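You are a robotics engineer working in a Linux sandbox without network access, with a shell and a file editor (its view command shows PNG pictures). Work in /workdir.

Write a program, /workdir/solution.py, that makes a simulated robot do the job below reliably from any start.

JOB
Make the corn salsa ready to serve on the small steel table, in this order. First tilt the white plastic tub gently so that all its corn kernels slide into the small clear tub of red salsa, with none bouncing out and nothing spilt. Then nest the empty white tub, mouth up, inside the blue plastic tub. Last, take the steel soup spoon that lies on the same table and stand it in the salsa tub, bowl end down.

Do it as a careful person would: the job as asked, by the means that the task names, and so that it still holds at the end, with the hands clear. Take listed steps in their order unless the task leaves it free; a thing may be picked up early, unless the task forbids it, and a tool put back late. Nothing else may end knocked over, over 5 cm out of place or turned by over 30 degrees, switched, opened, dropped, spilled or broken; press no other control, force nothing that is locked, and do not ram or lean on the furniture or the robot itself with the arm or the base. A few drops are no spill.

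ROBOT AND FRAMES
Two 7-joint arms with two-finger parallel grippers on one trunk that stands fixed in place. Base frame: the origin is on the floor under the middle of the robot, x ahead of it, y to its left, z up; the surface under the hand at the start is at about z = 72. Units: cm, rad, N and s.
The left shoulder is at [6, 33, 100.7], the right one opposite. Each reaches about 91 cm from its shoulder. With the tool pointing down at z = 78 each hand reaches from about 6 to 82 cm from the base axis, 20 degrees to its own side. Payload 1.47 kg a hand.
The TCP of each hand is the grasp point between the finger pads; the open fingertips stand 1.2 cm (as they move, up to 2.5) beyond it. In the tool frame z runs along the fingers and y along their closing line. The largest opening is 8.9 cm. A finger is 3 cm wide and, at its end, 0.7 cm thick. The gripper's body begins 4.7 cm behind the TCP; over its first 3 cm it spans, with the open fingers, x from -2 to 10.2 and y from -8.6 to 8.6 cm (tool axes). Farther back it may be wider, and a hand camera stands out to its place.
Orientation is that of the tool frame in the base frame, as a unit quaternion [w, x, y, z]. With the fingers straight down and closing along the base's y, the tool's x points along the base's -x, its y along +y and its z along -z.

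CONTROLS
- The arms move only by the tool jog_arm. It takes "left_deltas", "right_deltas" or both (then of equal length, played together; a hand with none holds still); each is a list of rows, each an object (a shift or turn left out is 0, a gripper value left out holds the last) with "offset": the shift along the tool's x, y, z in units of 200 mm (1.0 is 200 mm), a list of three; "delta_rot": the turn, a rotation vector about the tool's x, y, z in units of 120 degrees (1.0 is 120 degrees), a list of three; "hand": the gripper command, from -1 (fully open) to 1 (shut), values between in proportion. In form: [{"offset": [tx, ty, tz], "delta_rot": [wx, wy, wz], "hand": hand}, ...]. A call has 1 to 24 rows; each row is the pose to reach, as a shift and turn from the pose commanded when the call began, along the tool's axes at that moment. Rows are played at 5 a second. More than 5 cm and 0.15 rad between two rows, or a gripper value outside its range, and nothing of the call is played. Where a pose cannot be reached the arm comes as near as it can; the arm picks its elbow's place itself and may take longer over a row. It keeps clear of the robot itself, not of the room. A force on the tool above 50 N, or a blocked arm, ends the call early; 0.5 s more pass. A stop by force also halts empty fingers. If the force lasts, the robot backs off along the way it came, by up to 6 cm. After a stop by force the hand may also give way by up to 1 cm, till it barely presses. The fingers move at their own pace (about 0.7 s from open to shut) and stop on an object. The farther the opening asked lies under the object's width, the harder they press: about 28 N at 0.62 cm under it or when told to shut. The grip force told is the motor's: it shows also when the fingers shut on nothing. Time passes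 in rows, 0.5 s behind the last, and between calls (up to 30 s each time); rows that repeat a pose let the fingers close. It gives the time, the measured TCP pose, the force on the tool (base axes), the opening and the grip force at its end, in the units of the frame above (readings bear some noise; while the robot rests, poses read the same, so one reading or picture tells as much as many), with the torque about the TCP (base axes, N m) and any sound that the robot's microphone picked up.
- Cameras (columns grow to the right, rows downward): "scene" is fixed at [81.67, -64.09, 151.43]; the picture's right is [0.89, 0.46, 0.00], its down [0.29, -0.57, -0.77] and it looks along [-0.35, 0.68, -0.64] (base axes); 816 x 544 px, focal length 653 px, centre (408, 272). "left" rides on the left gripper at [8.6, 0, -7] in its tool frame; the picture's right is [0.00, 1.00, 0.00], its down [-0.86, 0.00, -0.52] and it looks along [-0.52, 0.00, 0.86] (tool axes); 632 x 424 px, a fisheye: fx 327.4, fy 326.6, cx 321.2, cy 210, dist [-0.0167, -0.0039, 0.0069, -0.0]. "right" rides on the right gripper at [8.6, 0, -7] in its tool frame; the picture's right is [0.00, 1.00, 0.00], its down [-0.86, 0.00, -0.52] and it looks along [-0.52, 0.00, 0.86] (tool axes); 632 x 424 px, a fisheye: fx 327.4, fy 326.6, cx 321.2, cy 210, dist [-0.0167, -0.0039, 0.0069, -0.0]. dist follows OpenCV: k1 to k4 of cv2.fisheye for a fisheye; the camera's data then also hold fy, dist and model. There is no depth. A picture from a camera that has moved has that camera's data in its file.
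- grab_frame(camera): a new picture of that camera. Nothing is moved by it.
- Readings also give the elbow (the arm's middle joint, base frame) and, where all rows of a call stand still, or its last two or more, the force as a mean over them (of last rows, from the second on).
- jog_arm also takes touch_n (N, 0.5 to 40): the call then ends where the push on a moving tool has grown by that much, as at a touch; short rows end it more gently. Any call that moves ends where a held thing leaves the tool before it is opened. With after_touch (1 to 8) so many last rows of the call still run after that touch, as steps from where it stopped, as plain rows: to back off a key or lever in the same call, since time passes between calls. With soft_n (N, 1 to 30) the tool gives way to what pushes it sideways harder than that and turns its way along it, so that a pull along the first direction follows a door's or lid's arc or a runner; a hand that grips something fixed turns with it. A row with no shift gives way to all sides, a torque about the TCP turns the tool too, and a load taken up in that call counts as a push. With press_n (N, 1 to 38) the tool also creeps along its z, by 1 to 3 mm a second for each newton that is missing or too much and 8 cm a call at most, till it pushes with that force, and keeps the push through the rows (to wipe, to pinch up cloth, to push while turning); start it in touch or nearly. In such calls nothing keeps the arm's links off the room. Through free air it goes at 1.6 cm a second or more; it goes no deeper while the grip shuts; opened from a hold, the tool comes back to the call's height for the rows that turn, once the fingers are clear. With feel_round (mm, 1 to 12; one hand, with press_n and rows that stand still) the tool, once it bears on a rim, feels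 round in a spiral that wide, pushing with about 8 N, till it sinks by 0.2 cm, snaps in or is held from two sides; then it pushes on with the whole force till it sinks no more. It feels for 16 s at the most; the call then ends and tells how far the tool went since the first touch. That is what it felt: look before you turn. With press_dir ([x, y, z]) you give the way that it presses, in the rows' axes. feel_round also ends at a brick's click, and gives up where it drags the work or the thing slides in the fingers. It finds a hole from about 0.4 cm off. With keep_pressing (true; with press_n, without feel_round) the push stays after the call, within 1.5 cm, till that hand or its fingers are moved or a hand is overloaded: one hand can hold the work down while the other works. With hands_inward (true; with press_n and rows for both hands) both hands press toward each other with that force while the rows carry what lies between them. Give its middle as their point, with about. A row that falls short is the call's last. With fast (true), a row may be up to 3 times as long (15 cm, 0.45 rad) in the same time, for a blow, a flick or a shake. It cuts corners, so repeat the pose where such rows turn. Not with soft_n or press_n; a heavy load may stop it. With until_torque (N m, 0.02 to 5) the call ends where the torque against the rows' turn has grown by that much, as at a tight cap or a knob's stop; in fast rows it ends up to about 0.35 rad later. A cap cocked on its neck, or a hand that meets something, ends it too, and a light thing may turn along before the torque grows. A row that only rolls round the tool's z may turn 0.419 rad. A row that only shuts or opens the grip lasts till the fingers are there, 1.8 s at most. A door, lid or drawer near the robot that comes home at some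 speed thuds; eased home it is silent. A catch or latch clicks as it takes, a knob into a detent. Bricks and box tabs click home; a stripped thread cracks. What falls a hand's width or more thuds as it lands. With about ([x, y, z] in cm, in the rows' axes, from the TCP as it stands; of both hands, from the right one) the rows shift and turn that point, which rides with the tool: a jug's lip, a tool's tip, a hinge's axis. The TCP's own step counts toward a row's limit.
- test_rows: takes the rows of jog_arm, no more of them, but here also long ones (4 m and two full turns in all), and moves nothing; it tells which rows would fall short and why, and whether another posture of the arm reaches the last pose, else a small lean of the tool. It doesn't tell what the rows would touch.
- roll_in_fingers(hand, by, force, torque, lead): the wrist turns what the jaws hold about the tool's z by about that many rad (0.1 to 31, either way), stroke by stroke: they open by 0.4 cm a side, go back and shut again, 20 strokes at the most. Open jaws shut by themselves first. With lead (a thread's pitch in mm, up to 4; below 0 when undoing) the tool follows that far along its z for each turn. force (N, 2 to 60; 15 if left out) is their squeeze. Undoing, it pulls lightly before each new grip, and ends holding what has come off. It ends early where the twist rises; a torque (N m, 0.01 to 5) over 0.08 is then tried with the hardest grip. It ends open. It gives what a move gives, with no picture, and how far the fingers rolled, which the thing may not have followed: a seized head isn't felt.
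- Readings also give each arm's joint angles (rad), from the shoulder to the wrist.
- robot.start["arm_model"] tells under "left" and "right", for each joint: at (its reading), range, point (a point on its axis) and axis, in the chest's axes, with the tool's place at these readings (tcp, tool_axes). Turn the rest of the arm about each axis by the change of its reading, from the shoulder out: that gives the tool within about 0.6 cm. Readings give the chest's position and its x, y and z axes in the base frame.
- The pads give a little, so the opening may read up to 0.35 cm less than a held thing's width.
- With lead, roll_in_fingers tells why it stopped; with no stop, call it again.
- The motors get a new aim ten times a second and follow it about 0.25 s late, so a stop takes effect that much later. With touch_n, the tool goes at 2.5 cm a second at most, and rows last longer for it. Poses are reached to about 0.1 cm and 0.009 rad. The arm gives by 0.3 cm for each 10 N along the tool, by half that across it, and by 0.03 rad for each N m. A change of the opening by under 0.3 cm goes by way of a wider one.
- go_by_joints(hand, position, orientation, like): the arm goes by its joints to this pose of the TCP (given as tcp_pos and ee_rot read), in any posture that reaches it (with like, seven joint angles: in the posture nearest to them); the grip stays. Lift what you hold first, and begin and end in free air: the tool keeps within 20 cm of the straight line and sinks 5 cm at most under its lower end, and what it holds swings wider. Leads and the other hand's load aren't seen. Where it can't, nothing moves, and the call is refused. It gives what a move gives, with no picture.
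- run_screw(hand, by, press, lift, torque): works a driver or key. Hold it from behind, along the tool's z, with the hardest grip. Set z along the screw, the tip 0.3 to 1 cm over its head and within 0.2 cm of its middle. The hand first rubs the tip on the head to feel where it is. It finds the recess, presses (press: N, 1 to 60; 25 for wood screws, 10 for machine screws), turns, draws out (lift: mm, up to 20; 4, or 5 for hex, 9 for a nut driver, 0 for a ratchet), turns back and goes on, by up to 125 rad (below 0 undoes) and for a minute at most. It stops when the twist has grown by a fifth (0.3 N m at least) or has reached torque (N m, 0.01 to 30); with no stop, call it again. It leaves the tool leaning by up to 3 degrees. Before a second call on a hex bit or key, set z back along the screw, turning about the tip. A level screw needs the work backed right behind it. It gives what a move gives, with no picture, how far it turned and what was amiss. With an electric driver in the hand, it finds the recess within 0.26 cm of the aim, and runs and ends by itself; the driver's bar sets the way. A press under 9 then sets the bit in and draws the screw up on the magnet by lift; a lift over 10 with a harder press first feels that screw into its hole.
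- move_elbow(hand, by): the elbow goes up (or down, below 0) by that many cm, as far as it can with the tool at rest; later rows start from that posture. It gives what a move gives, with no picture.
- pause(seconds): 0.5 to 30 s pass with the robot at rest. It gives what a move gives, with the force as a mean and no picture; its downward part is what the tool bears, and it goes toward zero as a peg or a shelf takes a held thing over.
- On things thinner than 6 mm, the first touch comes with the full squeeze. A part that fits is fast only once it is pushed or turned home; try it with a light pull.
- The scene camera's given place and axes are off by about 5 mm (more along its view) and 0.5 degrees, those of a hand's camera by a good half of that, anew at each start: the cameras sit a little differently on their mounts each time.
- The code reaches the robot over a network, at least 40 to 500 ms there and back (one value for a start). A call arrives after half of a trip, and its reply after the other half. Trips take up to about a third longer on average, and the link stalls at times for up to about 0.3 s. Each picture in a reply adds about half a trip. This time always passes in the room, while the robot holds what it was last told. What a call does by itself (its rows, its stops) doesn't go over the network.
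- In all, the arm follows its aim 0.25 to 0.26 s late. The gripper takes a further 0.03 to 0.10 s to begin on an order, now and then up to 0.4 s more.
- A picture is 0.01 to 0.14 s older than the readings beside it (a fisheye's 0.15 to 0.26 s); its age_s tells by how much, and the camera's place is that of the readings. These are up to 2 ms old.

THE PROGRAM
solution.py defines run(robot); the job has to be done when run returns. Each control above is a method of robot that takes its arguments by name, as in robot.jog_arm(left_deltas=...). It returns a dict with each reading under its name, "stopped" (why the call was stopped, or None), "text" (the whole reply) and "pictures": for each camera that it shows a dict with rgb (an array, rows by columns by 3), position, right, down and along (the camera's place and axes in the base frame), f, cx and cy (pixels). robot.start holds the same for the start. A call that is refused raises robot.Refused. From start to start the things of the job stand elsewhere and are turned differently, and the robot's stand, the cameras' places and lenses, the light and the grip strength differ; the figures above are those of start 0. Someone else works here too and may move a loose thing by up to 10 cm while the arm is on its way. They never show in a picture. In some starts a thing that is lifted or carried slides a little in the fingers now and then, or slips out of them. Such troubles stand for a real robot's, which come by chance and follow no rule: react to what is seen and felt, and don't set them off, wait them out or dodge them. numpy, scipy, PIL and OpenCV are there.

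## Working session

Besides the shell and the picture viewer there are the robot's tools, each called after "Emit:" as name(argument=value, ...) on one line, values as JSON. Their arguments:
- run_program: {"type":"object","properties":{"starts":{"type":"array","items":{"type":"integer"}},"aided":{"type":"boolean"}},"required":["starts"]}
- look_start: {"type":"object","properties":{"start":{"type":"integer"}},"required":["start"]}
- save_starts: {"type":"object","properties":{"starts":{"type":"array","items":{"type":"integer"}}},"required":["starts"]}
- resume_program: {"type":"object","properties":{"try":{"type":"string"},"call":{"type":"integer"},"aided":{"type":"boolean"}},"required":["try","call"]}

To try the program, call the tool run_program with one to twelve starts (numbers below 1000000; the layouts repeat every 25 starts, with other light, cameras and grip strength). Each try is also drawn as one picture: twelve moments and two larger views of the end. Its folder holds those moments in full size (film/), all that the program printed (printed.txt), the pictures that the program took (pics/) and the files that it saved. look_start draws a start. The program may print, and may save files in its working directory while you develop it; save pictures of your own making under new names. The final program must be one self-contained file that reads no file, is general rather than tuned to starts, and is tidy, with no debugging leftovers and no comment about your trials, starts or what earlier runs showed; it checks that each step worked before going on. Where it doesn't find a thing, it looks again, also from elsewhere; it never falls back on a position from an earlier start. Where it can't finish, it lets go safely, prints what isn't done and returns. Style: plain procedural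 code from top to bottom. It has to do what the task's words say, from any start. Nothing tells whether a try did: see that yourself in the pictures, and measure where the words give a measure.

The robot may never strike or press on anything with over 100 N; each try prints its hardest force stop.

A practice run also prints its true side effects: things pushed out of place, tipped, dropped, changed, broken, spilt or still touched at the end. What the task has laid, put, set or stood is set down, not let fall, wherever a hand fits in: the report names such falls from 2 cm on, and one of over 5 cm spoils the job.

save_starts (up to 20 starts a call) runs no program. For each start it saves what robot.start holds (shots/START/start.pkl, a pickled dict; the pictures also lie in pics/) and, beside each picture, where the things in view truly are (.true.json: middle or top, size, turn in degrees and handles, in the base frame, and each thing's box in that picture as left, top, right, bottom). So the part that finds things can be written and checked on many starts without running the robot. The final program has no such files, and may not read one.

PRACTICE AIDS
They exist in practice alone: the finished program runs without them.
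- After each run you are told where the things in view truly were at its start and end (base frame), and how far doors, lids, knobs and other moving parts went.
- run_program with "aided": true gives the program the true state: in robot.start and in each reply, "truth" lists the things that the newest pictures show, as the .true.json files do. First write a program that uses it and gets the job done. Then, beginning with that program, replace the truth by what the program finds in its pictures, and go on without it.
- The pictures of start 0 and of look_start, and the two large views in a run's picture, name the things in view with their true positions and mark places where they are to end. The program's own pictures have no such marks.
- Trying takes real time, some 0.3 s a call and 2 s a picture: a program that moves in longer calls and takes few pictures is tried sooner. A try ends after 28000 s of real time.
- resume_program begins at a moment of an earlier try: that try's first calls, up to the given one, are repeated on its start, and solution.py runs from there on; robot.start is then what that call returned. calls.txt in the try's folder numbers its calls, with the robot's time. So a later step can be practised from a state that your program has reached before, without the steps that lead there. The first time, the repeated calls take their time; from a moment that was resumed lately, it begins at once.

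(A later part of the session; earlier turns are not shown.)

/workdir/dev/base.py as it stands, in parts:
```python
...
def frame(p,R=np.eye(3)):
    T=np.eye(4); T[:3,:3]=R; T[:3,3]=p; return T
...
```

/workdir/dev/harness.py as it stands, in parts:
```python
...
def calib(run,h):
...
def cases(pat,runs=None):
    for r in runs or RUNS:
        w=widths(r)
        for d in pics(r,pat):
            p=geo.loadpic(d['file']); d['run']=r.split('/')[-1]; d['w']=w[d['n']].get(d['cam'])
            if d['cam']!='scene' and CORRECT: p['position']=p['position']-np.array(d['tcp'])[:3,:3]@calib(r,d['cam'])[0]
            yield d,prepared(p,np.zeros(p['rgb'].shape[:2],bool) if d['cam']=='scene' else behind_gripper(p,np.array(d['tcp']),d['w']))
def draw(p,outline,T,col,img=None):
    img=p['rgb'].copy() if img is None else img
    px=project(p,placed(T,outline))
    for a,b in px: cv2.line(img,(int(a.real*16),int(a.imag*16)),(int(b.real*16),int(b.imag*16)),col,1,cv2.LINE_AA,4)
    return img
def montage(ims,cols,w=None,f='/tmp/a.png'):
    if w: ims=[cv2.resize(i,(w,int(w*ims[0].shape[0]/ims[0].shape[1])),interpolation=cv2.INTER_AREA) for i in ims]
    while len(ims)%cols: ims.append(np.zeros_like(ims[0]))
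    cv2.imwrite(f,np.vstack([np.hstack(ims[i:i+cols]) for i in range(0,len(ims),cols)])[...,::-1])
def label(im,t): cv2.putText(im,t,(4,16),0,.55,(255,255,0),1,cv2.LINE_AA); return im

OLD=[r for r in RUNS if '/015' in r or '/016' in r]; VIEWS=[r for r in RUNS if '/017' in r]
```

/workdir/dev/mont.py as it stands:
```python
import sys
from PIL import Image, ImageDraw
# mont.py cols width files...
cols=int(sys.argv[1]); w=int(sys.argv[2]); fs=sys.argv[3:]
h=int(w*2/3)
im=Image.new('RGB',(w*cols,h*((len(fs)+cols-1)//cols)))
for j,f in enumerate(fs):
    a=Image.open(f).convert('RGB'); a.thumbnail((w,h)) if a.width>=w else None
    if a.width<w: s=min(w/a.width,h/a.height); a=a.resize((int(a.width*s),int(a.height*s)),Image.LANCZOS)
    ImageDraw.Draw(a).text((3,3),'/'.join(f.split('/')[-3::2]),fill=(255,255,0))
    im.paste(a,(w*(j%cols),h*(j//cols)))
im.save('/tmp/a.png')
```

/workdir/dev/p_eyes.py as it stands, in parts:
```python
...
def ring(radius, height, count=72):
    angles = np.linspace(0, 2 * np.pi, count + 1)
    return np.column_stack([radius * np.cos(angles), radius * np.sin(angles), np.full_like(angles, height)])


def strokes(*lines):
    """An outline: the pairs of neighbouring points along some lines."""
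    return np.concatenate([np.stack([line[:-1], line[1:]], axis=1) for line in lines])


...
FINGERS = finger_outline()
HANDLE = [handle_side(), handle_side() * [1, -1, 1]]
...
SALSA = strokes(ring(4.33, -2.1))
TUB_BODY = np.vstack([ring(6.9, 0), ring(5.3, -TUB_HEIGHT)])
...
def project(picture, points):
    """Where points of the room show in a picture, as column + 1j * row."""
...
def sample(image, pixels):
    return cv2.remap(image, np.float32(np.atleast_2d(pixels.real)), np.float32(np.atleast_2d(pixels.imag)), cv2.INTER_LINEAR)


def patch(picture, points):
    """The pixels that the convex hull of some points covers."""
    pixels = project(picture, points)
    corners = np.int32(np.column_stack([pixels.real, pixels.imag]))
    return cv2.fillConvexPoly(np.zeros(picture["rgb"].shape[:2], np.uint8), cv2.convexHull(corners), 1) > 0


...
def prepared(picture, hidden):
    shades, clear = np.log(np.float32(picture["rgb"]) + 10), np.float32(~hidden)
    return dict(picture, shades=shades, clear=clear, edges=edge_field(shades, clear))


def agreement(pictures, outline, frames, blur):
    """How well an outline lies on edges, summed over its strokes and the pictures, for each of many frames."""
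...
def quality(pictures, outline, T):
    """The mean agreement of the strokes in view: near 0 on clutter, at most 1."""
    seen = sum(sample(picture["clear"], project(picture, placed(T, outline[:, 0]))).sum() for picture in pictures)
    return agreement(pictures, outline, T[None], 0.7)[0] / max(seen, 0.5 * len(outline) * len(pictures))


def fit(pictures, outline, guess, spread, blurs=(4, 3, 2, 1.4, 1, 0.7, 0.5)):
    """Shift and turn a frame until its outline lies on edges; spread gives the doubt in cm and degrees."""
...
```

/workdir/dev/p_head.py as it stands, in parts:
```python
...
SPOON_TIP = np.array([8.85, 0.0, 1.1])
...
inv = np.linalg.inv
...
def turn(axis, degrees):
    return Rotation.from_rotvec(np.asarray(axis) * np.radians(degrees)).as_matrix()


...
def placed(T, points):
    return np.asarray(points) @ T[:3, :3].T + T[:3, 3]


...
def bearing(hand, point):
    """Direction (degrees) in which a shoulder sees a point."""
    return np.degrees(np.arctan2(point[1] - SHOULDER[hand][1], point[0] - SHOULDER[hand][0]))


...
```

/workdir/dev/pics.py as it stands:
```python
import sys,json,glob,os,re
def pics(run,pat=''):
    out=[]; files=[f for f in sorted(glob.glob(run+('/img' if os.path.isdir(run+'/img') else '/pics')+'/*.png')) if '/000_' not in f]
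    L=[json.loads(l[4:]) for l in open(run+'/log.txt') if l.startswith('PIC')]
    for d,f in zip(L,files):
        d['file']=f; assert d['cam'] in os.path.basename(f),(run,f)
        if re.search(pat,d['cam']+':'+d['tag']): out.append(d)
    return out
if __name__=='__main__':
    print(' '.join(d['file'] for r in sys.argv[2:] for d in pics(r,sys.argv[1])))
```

View /tmp/a.png

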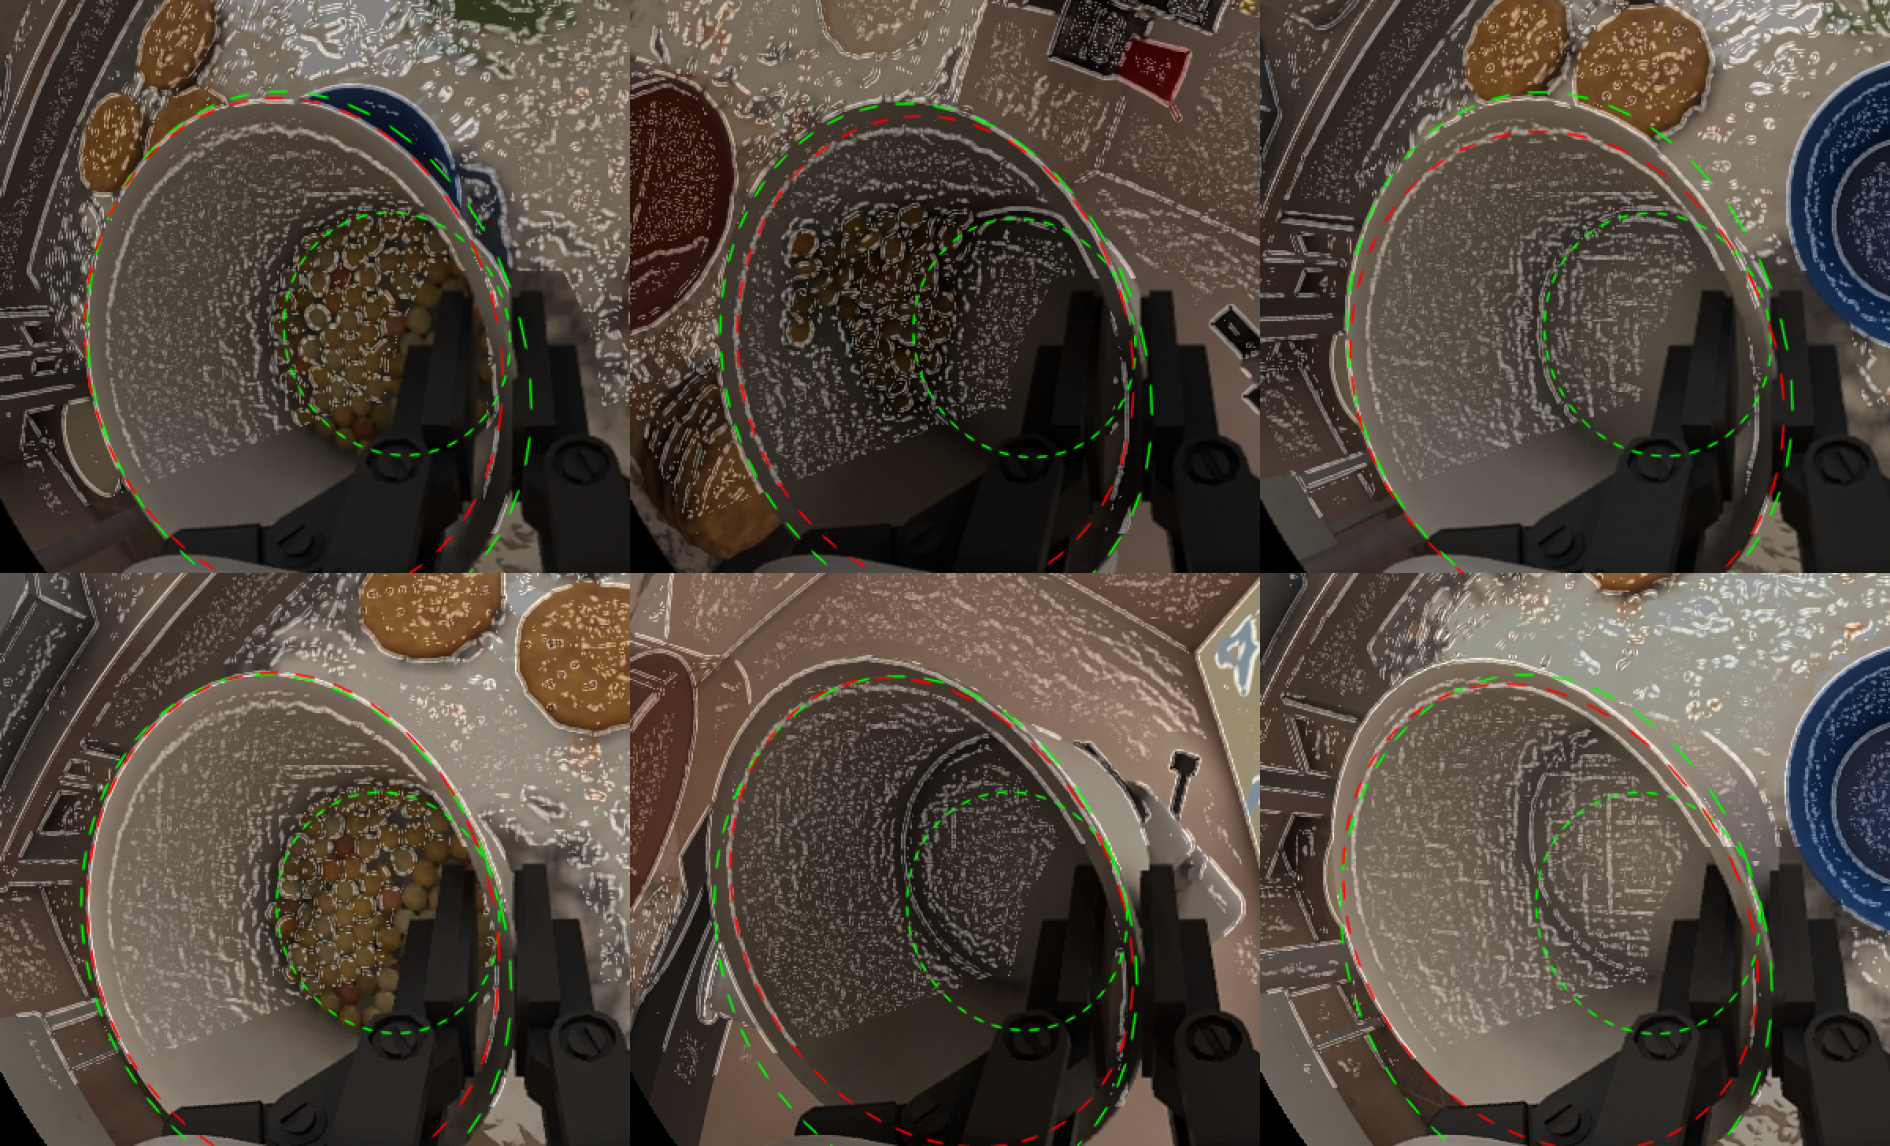

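```bash
cd /workdir; cat > /tmp/t15.py <<'EOF'
exec(open('/workdir/dev/harness.py').read())
C=[c for c in cases('left:(held|salsa_look|pour126|blue_look)$',[r for r in OLD if r[-2:] in '26 28 29 31 33 36 37 38 39'])]
RINGS=[(6.62,-.1),(6.25,0),(4.8,-8.7)]
Ts=[]
for d,p in C:
    T=np.array(d['tcp'])@inv(np.array(d['H'])); T[:3,3]+=d['truth']['white'][0]-placed(T,[0,0,-4.5]); Ts.append(T)
for it in range(3):
    O=strokes(*[ring(*x) for x in RINGS])
    F=[fit([p],O,T,[.08,.08,.08,.4,.4,0],blurs=(2,1.4,1,.7)) for (d,p),T in zip(C,Ts)]
    print('mean shift',np.mean([(inv(T)@f)[:3,3] for T,f in zip(Ts,F)],0).round(2),'q',np.mean([[quality([p],strokes(ring(*x)),f) for x in RINGS] for (d,p),f in zip(C,F)],0).round(2))
    ims=[]
    for (r0,z0) in ((6.4,-.2),(4.8,-8.6)):
        rs=r0+np.arange(-.6,.61,.04); zs=z0+np.arange(.8,-.81,-.05); M=np.zeros((len(zs),len(rs)))
        for (d,p),f in zip(C,F):
            for j,r in enumerate(rs): M[:,j]+=agreement([p],strokes(ring(r,0)),np.array([f@frame([0,0,z]) for z in zs]),.7)
        M/=len(C); pk=np.argwhere((M==cv2.dilate(M,np.ones((5,5))))&(M>.4*M.max()))
        print([(round(rs[j],2),round(zs[i],2),round(M[i,j],1)) for i,j in pk])
        pk=sorted(pk,key=lambda x:-M[x[0],x[1]])
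        if r0>6:
            for k,sel in enumerate((lambda r:r>6.45,lambda r:r<6.45)): i,j=[x for x in pk if sel(rs[x[1]])][0]; RINGS[k]=(rs[j],zs[i])
        else: RINGS[2]=(rs[pk[0][1]],zs[pk[0][0]])
print(RINGS)
EOF
python3 /tmp/t15.py 2>&1 | sed 's/np.float64//g'
```

```text
mean shift [0.04 0.07 0.04] q [0.47 0.27 0.22]
[((6.24), (0.1), (15.5)), ((6.64), (-0.2), (21.8)), ((6.12), (-0.75), (17.1))]
[((5.08), (-7.8), (10.0)), ((4.96), (-8.9), (12.5))]
mean shift [0.02 0.08 0.11] q [0.55 0.42 0.27]
[((6.28), (0.05), (15.3)), ((6.64), (-0.2), (23.7)), ((6.12), (-0.75), (19.7))]
[((4.24), (-7.8), (6.4)), ((5.08), (-7.8), (10.8)), ((5.4), (-8.1), (8.7)), ((5.04), (-8.2), (10.5)), ((4.56), (-8.3), (9.7)), ((5.0), (-8.9), (14.3))]
mean shift [0.02 0.08 0.13] q [0.56 0.42 0.29]
[((6.28), (0.05), (15.3)), ((6.64), (-0.2), (23.8)), ((6.12), (-0.75), (19.8)), ((6.48), (-1.0), (9.7))]
[((4.64), (-7.8), (7.0)), ((5.08), (-7.8), (10.8)), ((5.4), (-8.05), (8.6)), ((5.04), (-8.2), (10.8)), ((4.6), (-8.3), (9.7)), ((5.04), (-8.95), (14.7))]
[((6.6400000000000015), (-0.20000000000000068)), ((6.120000000000001), (-0.7500000000000011)), ((5.040000000000001), (-8.950000000000001))]
```

```bash
cd /workdir; cat > /tmp/t13.py <<'EOF'
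exec(open('/workdir/dev/harness.py').read())
HELD=strokes(ring(6.64,-.25),ring(6.27,0),ring(6.12,-.8),ring(5.03,-9.0))
ims=[]
for r in OLD:
  out=[]; H=None
  for d,p in cases('left:(held|salsa_look|pour66|pour96|pour126|blue_look|blue_over)$',[r]):
    K=np.array(d['tcp']); H0=np.array(d['H']); H=H0 if H is None else H
    O=placed(inv(H),HELD)
    F=[fit([p],O,K,s,blurs=b) for s,b in (([.1,.08,.1,.5,1,.5],(2,1.4,1,.7)),([.5,.05,.5,.3,6,.3],(8,6,4,3,2,1.4,1,.7)))]
    F=max(F,key=lambda f:quality([p],O,f)); q=quality([p],O,F)
    T=F@inv(H); H=inv(T)@K
    c,tilt,_=d['truth']['white']
    e=np.linalg.norm(placed(T,[0,0,-4.5])-c); et=np.degrees(np.arccos(T[2,2]))-tilt
    T0=K@inv(H0); e0=np.linalg.norm(placed(T0,[0,0,-4.5])-c)
    out.append('%.2f %.1f(%.1f) %+.0f'%(q,e,e0,et))
  D=H0@inv(H)
  print(r[-2:],' | '.join(out),D[:3,3].round(1),np.degrees(Rotation.from_matrix(D[:3,:3]).as_rotvec()).round(0))
EOF
python3 /tmp/t13.py
```

```text
26 0.38 0.3(0.0) -1 | 0.31 0.3(0.2) +1 | 0.36 0.2(0.1) -2 | 0.38 0.5(0.1) -1 | 0.49 0.4(0.1) -1 | 0.42 0.3(0.1) -1 | 0.40 0.3(0.1) -0 [-0.2  0.2  0.2] [-0. -1.  3.]
28 0.38 0.2(0.1) +0 | 0.37 0.3(0.1) +0 | 0.34 0.3(0.1) -0 | 0.40 0.3(0.1) -0 | 0.49 0.4(0.1) -1 | 0.43 0.3(0.1) +0 | 0.39 0.3(0.1) -0 [ 0.1 -0.   0.3] [-1. -0. -1.]
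30 0.35 0.3(0.1) -1 | 0.34 0.5(0.1) +0 | 0.33 0.4(0.3) -2 | 0.31 0.4(0.3) -2 | 0.48 0.5(0.3) -1 | 0.44 0.3(0.5) +0 | 0.41 0.3(0.5) +1 [0.2 0.2 0.3] [-1. -7.  1.]
32 0.38 0.1(0.2) -1 | 0.33 0.1(0.2) -0 | 0.33 0.3(0.3) -2 | 0.34 0.3(0.5) -2 | 0.45 0.4(0.6) -1 | 0.41 0.3(0.9) +1 | 0.39 0.2(1.1) +1 [-0.1 -0.1  0.3] [ -2. -15.   1.]
25 0.40 0.1(0.2) -1 | 0.35 0.1(0.2) -1 | 0.38 0.3(0.2) -1 | 0.38 0.3(0.2) -1 | 0.38 0.3(0.2) -1 | 0.38 0.1(0.3) -1 | 0.33 0.1(0.3) -1 [ 0.2  0.  -0.1] [ 0. -1. -4.]
27 0.37 0.2(0.2) -1 | 0.35 0.2(0.2) -0 | 0.30 0.4(0.4) -1 | 0.31 0.4(0.5) -1 | 0.43 0.5(1.0) -1 | 0.35 0.2(1.3) +0 | 0.33 0.4(1.2) +1 [-0.2 -0.2  0.5] [ -2. -16.  -1.]
29 0.38 0.3(0.1) -1 | 0.36 0.3(0.1) +0 | 0.33 0.4(0.1) -3 | 0.36 0.3(0.1) -1 | 0.48 0.4(0.1) -0 | 0.35 0.2(0.0) -0 | 0.38 0.3(0.1) -0 [ 0.1 -0.1  0.1] [-1. -1. -2.]
31 0.43 0.2(0.2) -1 | 0.37 0.3(0.1) -1 | 0.40 0.2(0.1) -1 | 0.41 0.3(0.1) -0 | 0.53 0.3(0.2) -1 | 0.44 0.3(0.1) -0 | 0.41 0.3(0.1) -0 [0.  0.1 0.1] [-2. -1.  4.]
33 0.36 0.1(0.2) -1 | 0.31 0.2(0.2) -1 | 0.34 0.4(0.1) -1 | 0.35 0.4(0.1) -1 | 0.45 0.5(0.2) -0 | 0.37 0.2(0.2) -1 | 0.37 0.2(0.2) +nan [-0.  -0.1  0.2] [-0. -1. -3.]
34 0.39 0.4(0.2) +1 | 0.36 0.3(0.2) +0 | 0.37 0.4(0.2) +1 | 0.36 0.5(0.2) +1 | 0.47 0.4(0.4) -1 | 0.40 0.4(1.1) +0 | 0.41 0.2(1.1) -1 [0.2 0.1 0.1] [ -1. -12.  -3.]
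35 0.40 0.2(0.2) +nan | 0.35 0.4(0.2) -1 | 0.35 0.3(0.3) -1 | 0.38 0.4(0.2) -1 | 0.49 0.5(0.3) -1 | 0.42 0.3(0.2) -1 | 0.39 0.3(0.3) -1 [ 0.1 -0.2  0.1] [-1. -1. -1.]
36 0.37 0.2(0.2) -1 | 0.32 0.1(0.2) +0 | 0.35 0.3(0.2) -1 | 0.37 0.3(0.2) -1 | 0.48 0.4(0.2) -1 | 0.37 0.2(0.2) +0 | 0.37 0.2(0.2) +0 [-0.3 -0.1  0.2] [-1. -1.  6.]
37 0.39 0.3(0.2) -1 | 0.33 0.2(0.2) -1 | 0.37 0.3(0.1) -2 | 0.35 0.2(0.2) -2 | 0.49 0.5(0.2) -0 | 0.42 0.2(0.1) -1 | 0.39 0.2(0.2) -1 [-0.1 -0.1  0.2] [-1. -1. -4.]
38 0.40 0.2(0.2) -1 | 0.39 0.2(0.2) -1 | 0.35 0.2(0.1) -2 | 0.39 0.3(0.1) -1 | 0.53 0.3(0.1) -0 | 0.45 0.2(0.1) -0 | 0.37 0.2(0.1) -1 [-0.2  0.1  0.1] [-1. -1.  2.]
39 0.40 0.2(0.1) -1 | 0.35 0.3(0.1) -1 | 0.38 0.3(0.1) -2 | 0.35 0.5(0.1) -2 | 0.49 0.5(0.1) -1 | 0.43 0.3(0.1) +0 | 0.42 0.3(0.1) -1 [0.1 0.  0.3] [-0. -2. -1.]/tmp/t13.py:13: RuntimeWarning: invalid value encountered in arccos
  e=np.linalg.norm(placed(T,[0,0,-4.5])-c); et=np.degrees(np.arccos(T[2,2]))-tilt
```

```bash
cd /workdir; cat > /tmp/t16.py <<'EOF'
exec(open('/workdir/dev/harness.py').read())
HELD=strokes(ring(6.64,-.05),ring(6.27,.2),ring(6.12,-.6),ring(5.03,-8.8))
ims=[]
for r in OLD:
  out=[]; H=None
  for d,p in cases('left:(held|pour96|pour106|pour116|pour126|blue_look)$',[r]):
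    K=np.array(d['tcp']); H0=np.array(d['H']); H=H0 if H is None else H
    O=placed(inv(H),HELD)
    F=[fit([p],O,K,s,blurs=b) for s,b in (([.1,.08,.1,.5,1,.5],(2,1.4,1,.7)),([.5,.05,.5,.3,6,.3],(8,6,4,3,2,1.4,1,.7)))]
    F=max(F,key=lambda f:quality([p],O,f))
    T=F@inv(H); H=inv(T)@K
    inside=patch(p,placed(T,ring(6.0,0)))&(p['clear']>0)
    s=cv2.GaussianBlur(p['shades'],(0,0),2); y=s[...,0]-s[...,2]
    base=np.percentile(y[inside],30)
    m=inside&(y>base+.15)
    out.append('%s %d/%d (%.2f)'%(d['tag'][-3:],m.sum(),(inside&(y>base+.25)).sum(),y[inside].max()-base))
    if d['tag'] in('pour106','pour116') and 0<m.sum()<3000 and len(ims)<12: im=p['rgb'].copy(); im=np.uint8(255*(im/255)**.6); im[cv2.Canny(np.uint8(m)*255,50,100)>0]=[255,0,0]; ims.append(label(im[80:,:400].copy(),r[-2:]+d['tag']))
  print(r[-2:],' | '.join(out))
montage(ims,4)
EOF
python3 /tmp/t16.py
```

```text
26 eld 10452/9690 (0.97) | r96 10644/9366 (0.95) | 106 3036/2526 (0.75) | 116 241/173 (0.64) | 126 0/0 (0.06) | ook 0/0 (0.09)
28 eld 12176/11415 (1.04) | r96 12110/10260 (1.10) | 106 683/522 (0.77) | 116 0/0 (0.11) | 126 0/0 (0.10) | ook 0/0 (0.10)
30 eld 10814/10087 (0.93) | r96 10685/9263 (1.05) | 106 3384/2612 (0.89) | 116 3020/2327 (0.86) | 126 0/0 (0.09) | ook 0/0 (0.09)
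32 eld 10437/9405 (0.92) | r96 10722/9315 (0.98) | 106 7356/6139 (0.88) | 116 0/0 (0.04) | 126 0/0 (0.06) | ook 0/0 (0.10)
25 eld 11089/10080 (0.89) | r96 11724/10746 (0.98) | 106 11734/10715 (0.98) | 116 11759/10728 (0.99) | 126 11691/10716 (0.99) | ook 10987/10061 (0.99)
27 eld 10322/9563 (1.09) | r96 11004/9422 (0.96) | 106 3463/2640 (1.03) | 116 0/0 (0.09) | 126 0/0 (0.07) | ook 0/0 (0.08)
29 eld 11461/10386 (0.94) | r96 10663/9292 (1.04) | 106 1948/1529 (0.70) | 116 0/0 (0.06) | 126 0/0 (0.05) | ook 0/0 (0.10)
31 eld 11014/10052 (0.88) | r96 11739/10243 (0.93) | 106 1921/1422 (0.67) | 116 0/0 (0.08) | 126 0/0 (0.06) | ook 0/0 (0.08)
33 eld 11330/9967 (0.91) | r96 10627/9148 (1.04) | 106 5705/4884 (1.04) | 116 219/114 (0.38) | 126 0/0 (0.07) | ook 0/0 (0.11)
34 eld 10651/9737 (1.08) | r96 11371/9765 (1.07) | 106 3613/3057 (1.01) | 116 0/0 (0.09) | 126 0/0 (0.07) | ook 0/0 (0.10)
35 eld 10334/9370 (0.89) | r96 10661/9011 (0.92) | 106 0/0 (0.11) | 116 0/0 (0.09) | 126 0/0 (0.07) | ook 0/0 (0.08)
36 eld 11808/10621 (1.04) | r96 10637/9307 (1.06) | 106 1759/1446 (0.96) | 116 484/377 (0.78) | 126 0/0 (0.07) | ook 0/0 (0.09)
37 eld 10251/9256 (0.95) | r96 11102/9547 (1.02) | 106 495/249 (0.54) | 116 270/176 (0.58) | 126 0/0 (0.10) | ook 0/0 (0.08)
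38 eld 10924/10029 (0.94) | r96 11571/9786 (0.94) | 106 2262/1862 (0.81) | 116 0/0 (0.10) | 126 0/0 (0.07) | ook 0/0 (0.07)
39 eld 11323/10401 (0.96) | r96 11792/9958 (1.01) | 106 2531/2009 (0.79) | 116 2593/2088 (0.69) | 126 0/0 (0.09) | ook 0/0 (0.08)
```

View /tmp/a.png

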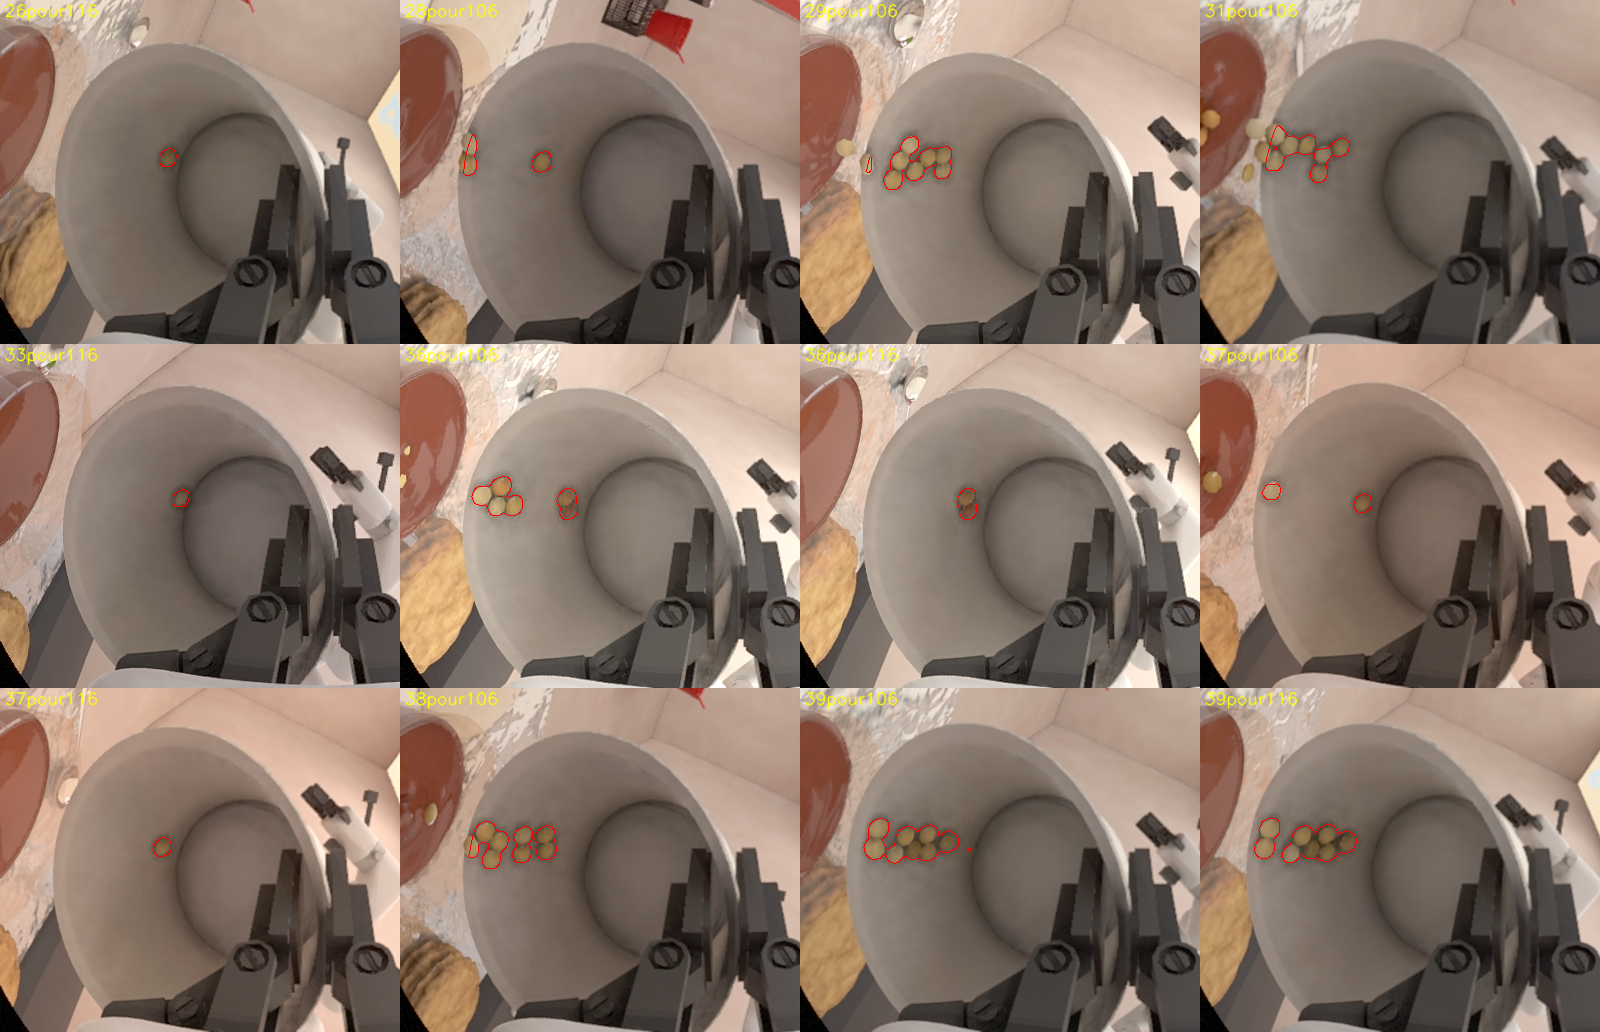

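```bash
cd /workdir; cat > /tmp/t17.py <<'EOF'
exec(open('/workdir/dev/harness.py').read())
ims=[]
for r in OLD:
  out=[]; H=None
  for d,p in cases('right:(spoonheld|spoonfar|salsa_look2|spoonover)$',[r]):
    K=np.array(d['tcp']); H0=np.array(d['H']); H=H0 if H is None else H
    O=placed(inv(H),np.concatenate(HANDLE)); pad=frame([0,0,2.0])
    O=placed(inv(pad),O)
    F=[fit([p],O,K@pad,s,blurs=b) for s,b in (([.1,.08,.1,.3,1,.5],(2,1.4,1,.7)),([.5,.08,.15,.3,8,.5],(6,4,3,2,1.4,1,.7)))]
    F=max(F,key=lambda f:quality([p],O,f)); q=quality([p],O,F)
    T=F@inv(pad)@inv(H)
    c,tilt,_=d['truth']['spoon']
    T0=K@inv(H0)
    f=lambda T:(np.linalg.norm(placed(T,[0,0,.9])-c),np.degrees(np.arccos(min(1,T[2,2])))-tilt)
    out.append('%.2f %.1f %+3.0f (%.1f %+3.0f)'%(q,*f(T),*f(T0)))
    if d['tag']=='salsa_look2': ims.append(label(draw(p,np.concatenate(HANDLE)[::2],T,(255,0,0))[100:,220:420].copy(),r[-2:]))
  print(r[-2:],' | '.join(out))
montage(ims,8)
EOF
python3 /tmp/t17.py; cp /tmp/a.png /tmp/a1.png; python3 dev/mont.py 4 470 $(python3 dev/pics.py '(right:(stood|end)|left:(nested|end))$' data/016_start27 data/016_start31 data/016_start38)
```

```text
26 0.49 0.7  +2 (0.1  +1) | 0.30 0.7  +1 (0.0  -0) | 0.28 0.9  +0 (0.1  -0) | 0.37 0.7  +4 (0.1  +0)
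28 0.23 0.5  +1 (0.0  -0) | 0.33 0.5  +2 (0.1  +0) | 0.34 0.4  +2 (0.1  -0) | 0.35 0.4  -1 (0.1  +0)
30 0.45 0.3  +2 (0.3  -2) | 0.29 0.7  +2 (0.6  -8) | 0.27 0.3  -5 (0.7  -8) | 0.27 0.7  +2 (0.6  -8)
32 0.28 0.9  +1 (0.1  +1) | 0.39 0.7  +1 (0.2  -3) | 0.39 0.7  +1 (0.3  -3) | 0.39 0.7  +3 (0.2  -3)
25 0.37 0.7  -3 (0.2  -4) | 0.36 0.4  +1 (0.1  -0) | 0.36 0.8  +1 (0.2  +0) | 0.31 0.7  -4 (0.2  -0)
27 0.39 0.5  -0 (0.1  -1) | 0.35 0.8  +1 (0.5  -6) | 0.29 0.6  -0 (0.4  -6) | 0.29 0.6  -3 (0.5  -6)
29 0.32 0.8  +5 (0.1  -1) | 0.32 0.8  -0 (0.1  +0) | 0.31 0.8  +1 (0.1  +0) | 0.31 0.9  +7 (0.1  +0)
31 0.25 0.4 -15 (0.1 -16) | 0.38 1.0  +6 (0.1  -3) | 0.35 0.7  +1 (0.1  -2) | 0.34 1.4  +9 (0.1  -2)
33 0.45 0.4  +3 (0.0  +0) | 0.36 0.6  +4 (0.1  +0) | 0.33 0.8  +1 (0.1  -0) | 0.29 0.8  +6 (0.0  -0)
34 0.27 0.2  -2 (0.2  -2) | 0.35 0.8  +1 (0.2  -2) | 0.30 0.9  +1 (0.2  -2) | 0.41 0.2  +0 (0.1  -2)
35 0.43 0.5  +3 (0.1  -0) | 0.34 0.6  +2 (0.1  +0) | 0.28 0.6  +2 (0.1  -0) | 0.33 0.2  +2 (0.1  -0)
36 0.50 0.5  +4 (0.0  +0) | 0.39 0.6  +3 (0.1  +0) | 0.35 0.7  +2 (0.1  +0) | 0.35 0.2  +1 (0.1  -0)
37 0.23 0.8  +3 (0.1  -2) | 0.39 0.7  +1 (0.1  +0) | 0.39 1.0  +0 (0.1  -0) | 0.37 0.1  +1 (0.0  +0)
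38 0.32 0.8  +1 (0.1  -1) | 0.37 1.0  +0 (0.1  -0) | 0.30 0.7  +3 (0.1  +0) | 0.36 0.5  +1 (0.1  -0)
39 0.29 1.2  +2 (0.0  +0) | 0.39 0.7  +1 (0.1  -0) | 0.42 0.8  +1 (0.0  -0) | 0.38 0.2  +1 (0.2  -3)
```

View /tmp/a1.png

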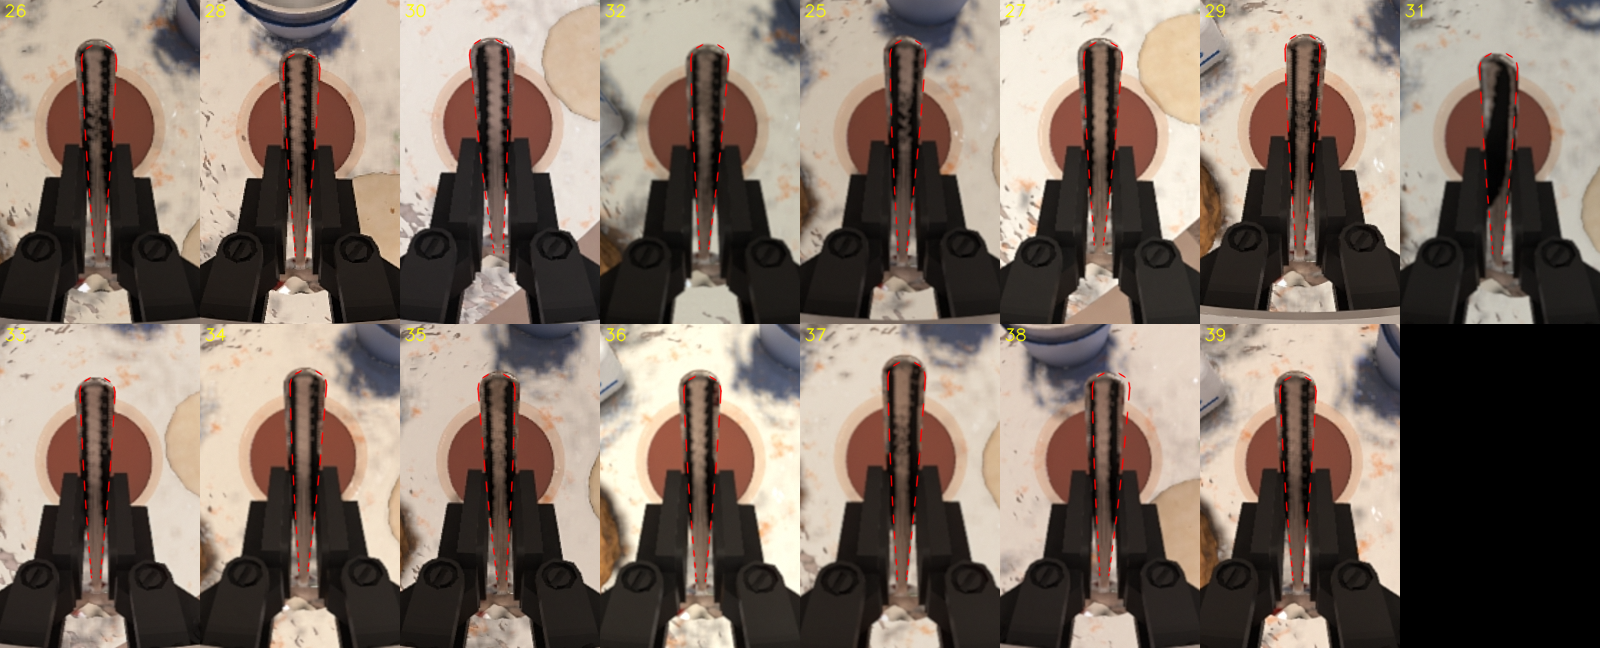

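View /tmp/a.png

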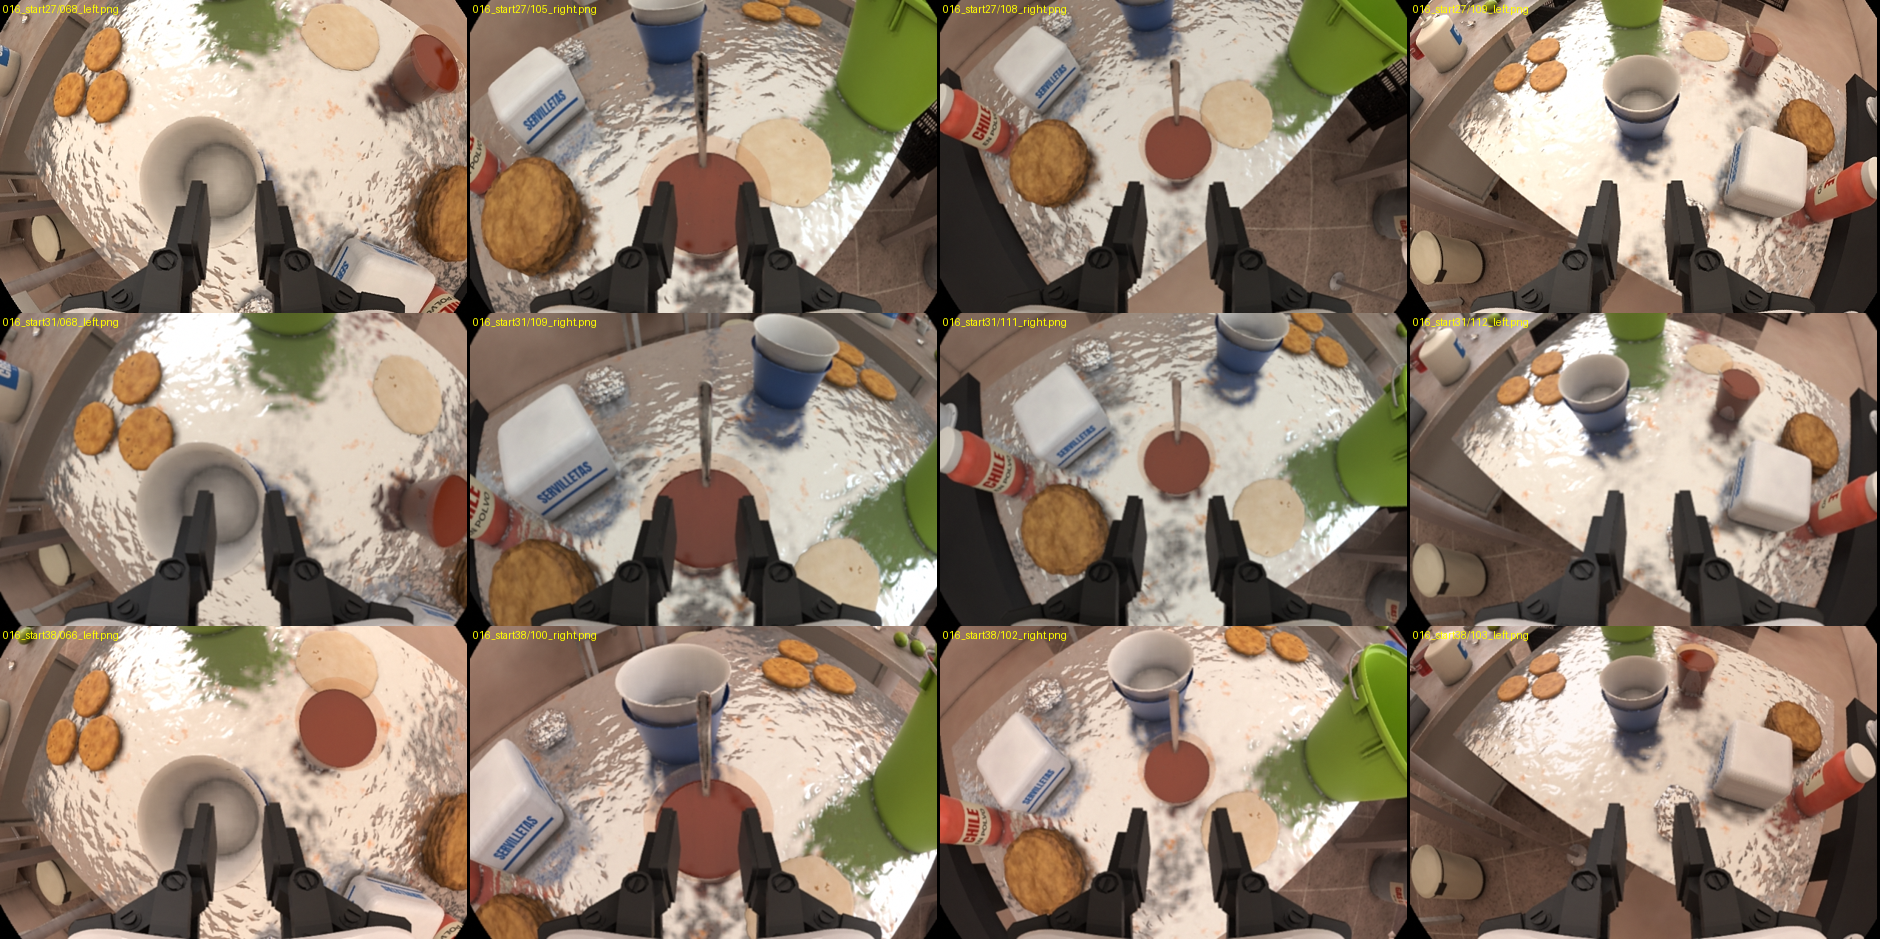

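```bash
cd /workdir; cat > /tmp/t18.py <<'EOF'
exec(open('/workdir/dev/harness.py').read())
np.set_printoptions(linewidth=200,suppress=True)
HELD=strokes(ring(6.64,-.05),ring(6.27,.2),ring(6.12,-.6),ring(5.03,-8.8))
print('finger calibration at the ready poses')
CORRECT=False; E=[];Q=[]
for r in VIEWS:
  for d,p in cases('left:survey|view[03]',[r]):
    K=np.array(d['tcp']); p=prepared(p,np.zeros((424,632),bool))
    T=fit([p],FINGERS,K,[.3,.3,.3,0,0,0],blurs=(6,4,3,2,1.4,1,.7,.5)); Q.append((quality([p],FINGERS,T),calib(r,d['cam'])[1])); E.append((inv(K)@T)[:3,3]-calib(r,d['cam'])[0])
print(np.min(Q,0),np.mean(Q,0),np.mean(E,0).round(2),np.abs(E).max(0).round(2))
CORRECT=True
print('salsa during the pour')
for tag in('pour66','pour86','pour96','pour116'):
  R=[]
  for d,p in cases('left:'+tag+'$',[r for r in OLD if r[-2:]!='25']):
    p=prepared(p,(p['clear']<.5)|patch(p,placed(np.array(d['tcp'])@inv(np.array(d['H'])),TUB_BODY)))
    S=frame([*d['truth']['salsa'][0][:2],82.2])
    T=fit([p],SALSA,S,[.4,.4,.05,0,0,0]); vis=sample(p['clear'],project(p,placed(T,SALSA[:,0]))).mean()
    s=cv2.GaussianBlur(p['shades'],(0,0),1.5); red=s[...,0]-1.6*s[...,1]+.6*s[...,2]
    m=patch(p,placed(S,ring(3.8,-2.1)))&(p['clear']>0)
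    R.append([quality([p],SALSA,T),vis,np.linalg.norm((T-S)[:2,3]),(red[m]>.22).mean(),np.median(red[m]),m.sum()])
  print(tag,np.min(R,0).round(2),np.max(R,0).round(2))
print('nested')
for tag in ('nested','end'):
 R=[]
 for d,p in cases('left:'+tag+'$',OLD):
    B=frame([*d['truth']['blue'][0][:2],84.1]); T=fit([p],HELD,B,[.3,.3,.6,2,2,0],blurs=(6,4,3,2,1.4,1,.7))
    R.append([quality([p],HELD,T),*(T-B)[:3,3],np.degrees(np.arccos(min(1,T[2,2]))),d['truth']['white'][1]])
 print(tag,np.min(R,0).round(2),np.max(R,0).round(2))
print('standing spoon')
UP=[O[O[:,0,0]<0] for O in HANDLE]
for tag in('right:stood','right:end','right:survey2'):
  R=[]
  for d,p in cases(tag+'$',OLD):
    S=np.r_[d['truth']['salsa'][0][:2],82.2]; way=bearing('right',S)+35
    O=placed(frame([-1.5,0,-9.7],turn(Z,180)@turn(Y,62))@frame(-SPOON_TIP),np.concatenate(UP))
    best=max((fit([p],O,frame(S,turn(Z,way+a)),[.6,.4,.3,3,3,8],blurs=(6,4,3,2,1.4,1,.7)) for a in(0,-20,20)),key=lambda T:quality([p],O,T))
    R.append(np.sqrt(np.prod([max(0,quality([p],o,best)) for o in np.split(O,2)])))
  print(tag,np.round(R,2))
for r in OLD: d=pics(r,'right:end')[0]; S=np.array(d['truth']['salsa'][0]); print(placed(frame([0,0,0],turn(Z,-bearing('right',S)-35)),np.array(d['truth']['spoon'][0])-S).round(1),d['truth']['spoon'][1],end=' ')
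EOF
python3 /tmp/t18.py
```

```text
finger calibration at the ready poses
[0.46508961 0.44587087] [0.50907605 0.51732655] [ 0.01 -0.    0.  ] [0.09 0.05 0.06]
salsa during the pour
pour66 [   0.45    0.36    0.15    1.      0.54 7390.  ] [   0.59    0.49    0.36    1.      0.63 9363.  ]
pour86 [   0.42    0.36    0.19    0.99    0.55 7226.  ] [   0.66    0.47    0.5     1.      0.71 9428.  ]
pour96 [   0.48    0.49    0.36    0.94    0.56 6216.  ] [   0.75    0.57    0.57    1.      0.7  8550.  ]
pour116 [   0.49    0.47    0.17    0.98    0.39 3798.  ] [   0.73    0.57    0.6     1.      0.54 6230.  ]
nested
nested [ 0.26 -0.26 -0.72 -0.26  0.08  0.  ] [0.34 0.3  0.35 0.4  3.63 1.  ]
end [ 0.23 -1.34 -0.5  -2.64  0.66  0.  ] [0.31 0.77 0.8  1.56 4.52 1.  ]
standing spoon
right:stood [0.42 0.41 0.43 0.5  0.43 0.42 0.38 0.5  0.41 0.38 0.42 0.51 0.44 0.44 0.42]
right:end [0.57 0.43 0.52 0.64 0.45 0.65 0.6  0.63 0.57 0.65 0.54 0.66 0.58 0.48 0.65]
right:survey2 [0.21 0.16 0.25 0.21 0.14 0.23 0.   0.3  0.29 0.1  0.22 0.15 0.3  0.22 0.11]
[ 3.  -0.   2.9] 60 [2.6 0.1 2.6] 58 [ 3.7 -0.3  3.4] 66 [ 3.6 -0.2  3.3] 63 [ 3.3 -0.2  3. ] 63 [3.9 0.2 3.5] 67 [ 3.1 -0.1  2.9] 60 [ 3.1 -0.2  3.1] 59 [ 3.1 -0.1  3. ] 59 [3.1 0.5 3. ] 60 [3.2 0.  3.1] 61 [3.2 0.2 3. ] 61 [ 2.9 -0.1  2.9] 57 [3.2 0.1 3. ] 61 [ 3.2 -0.   3. ] 61 
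```

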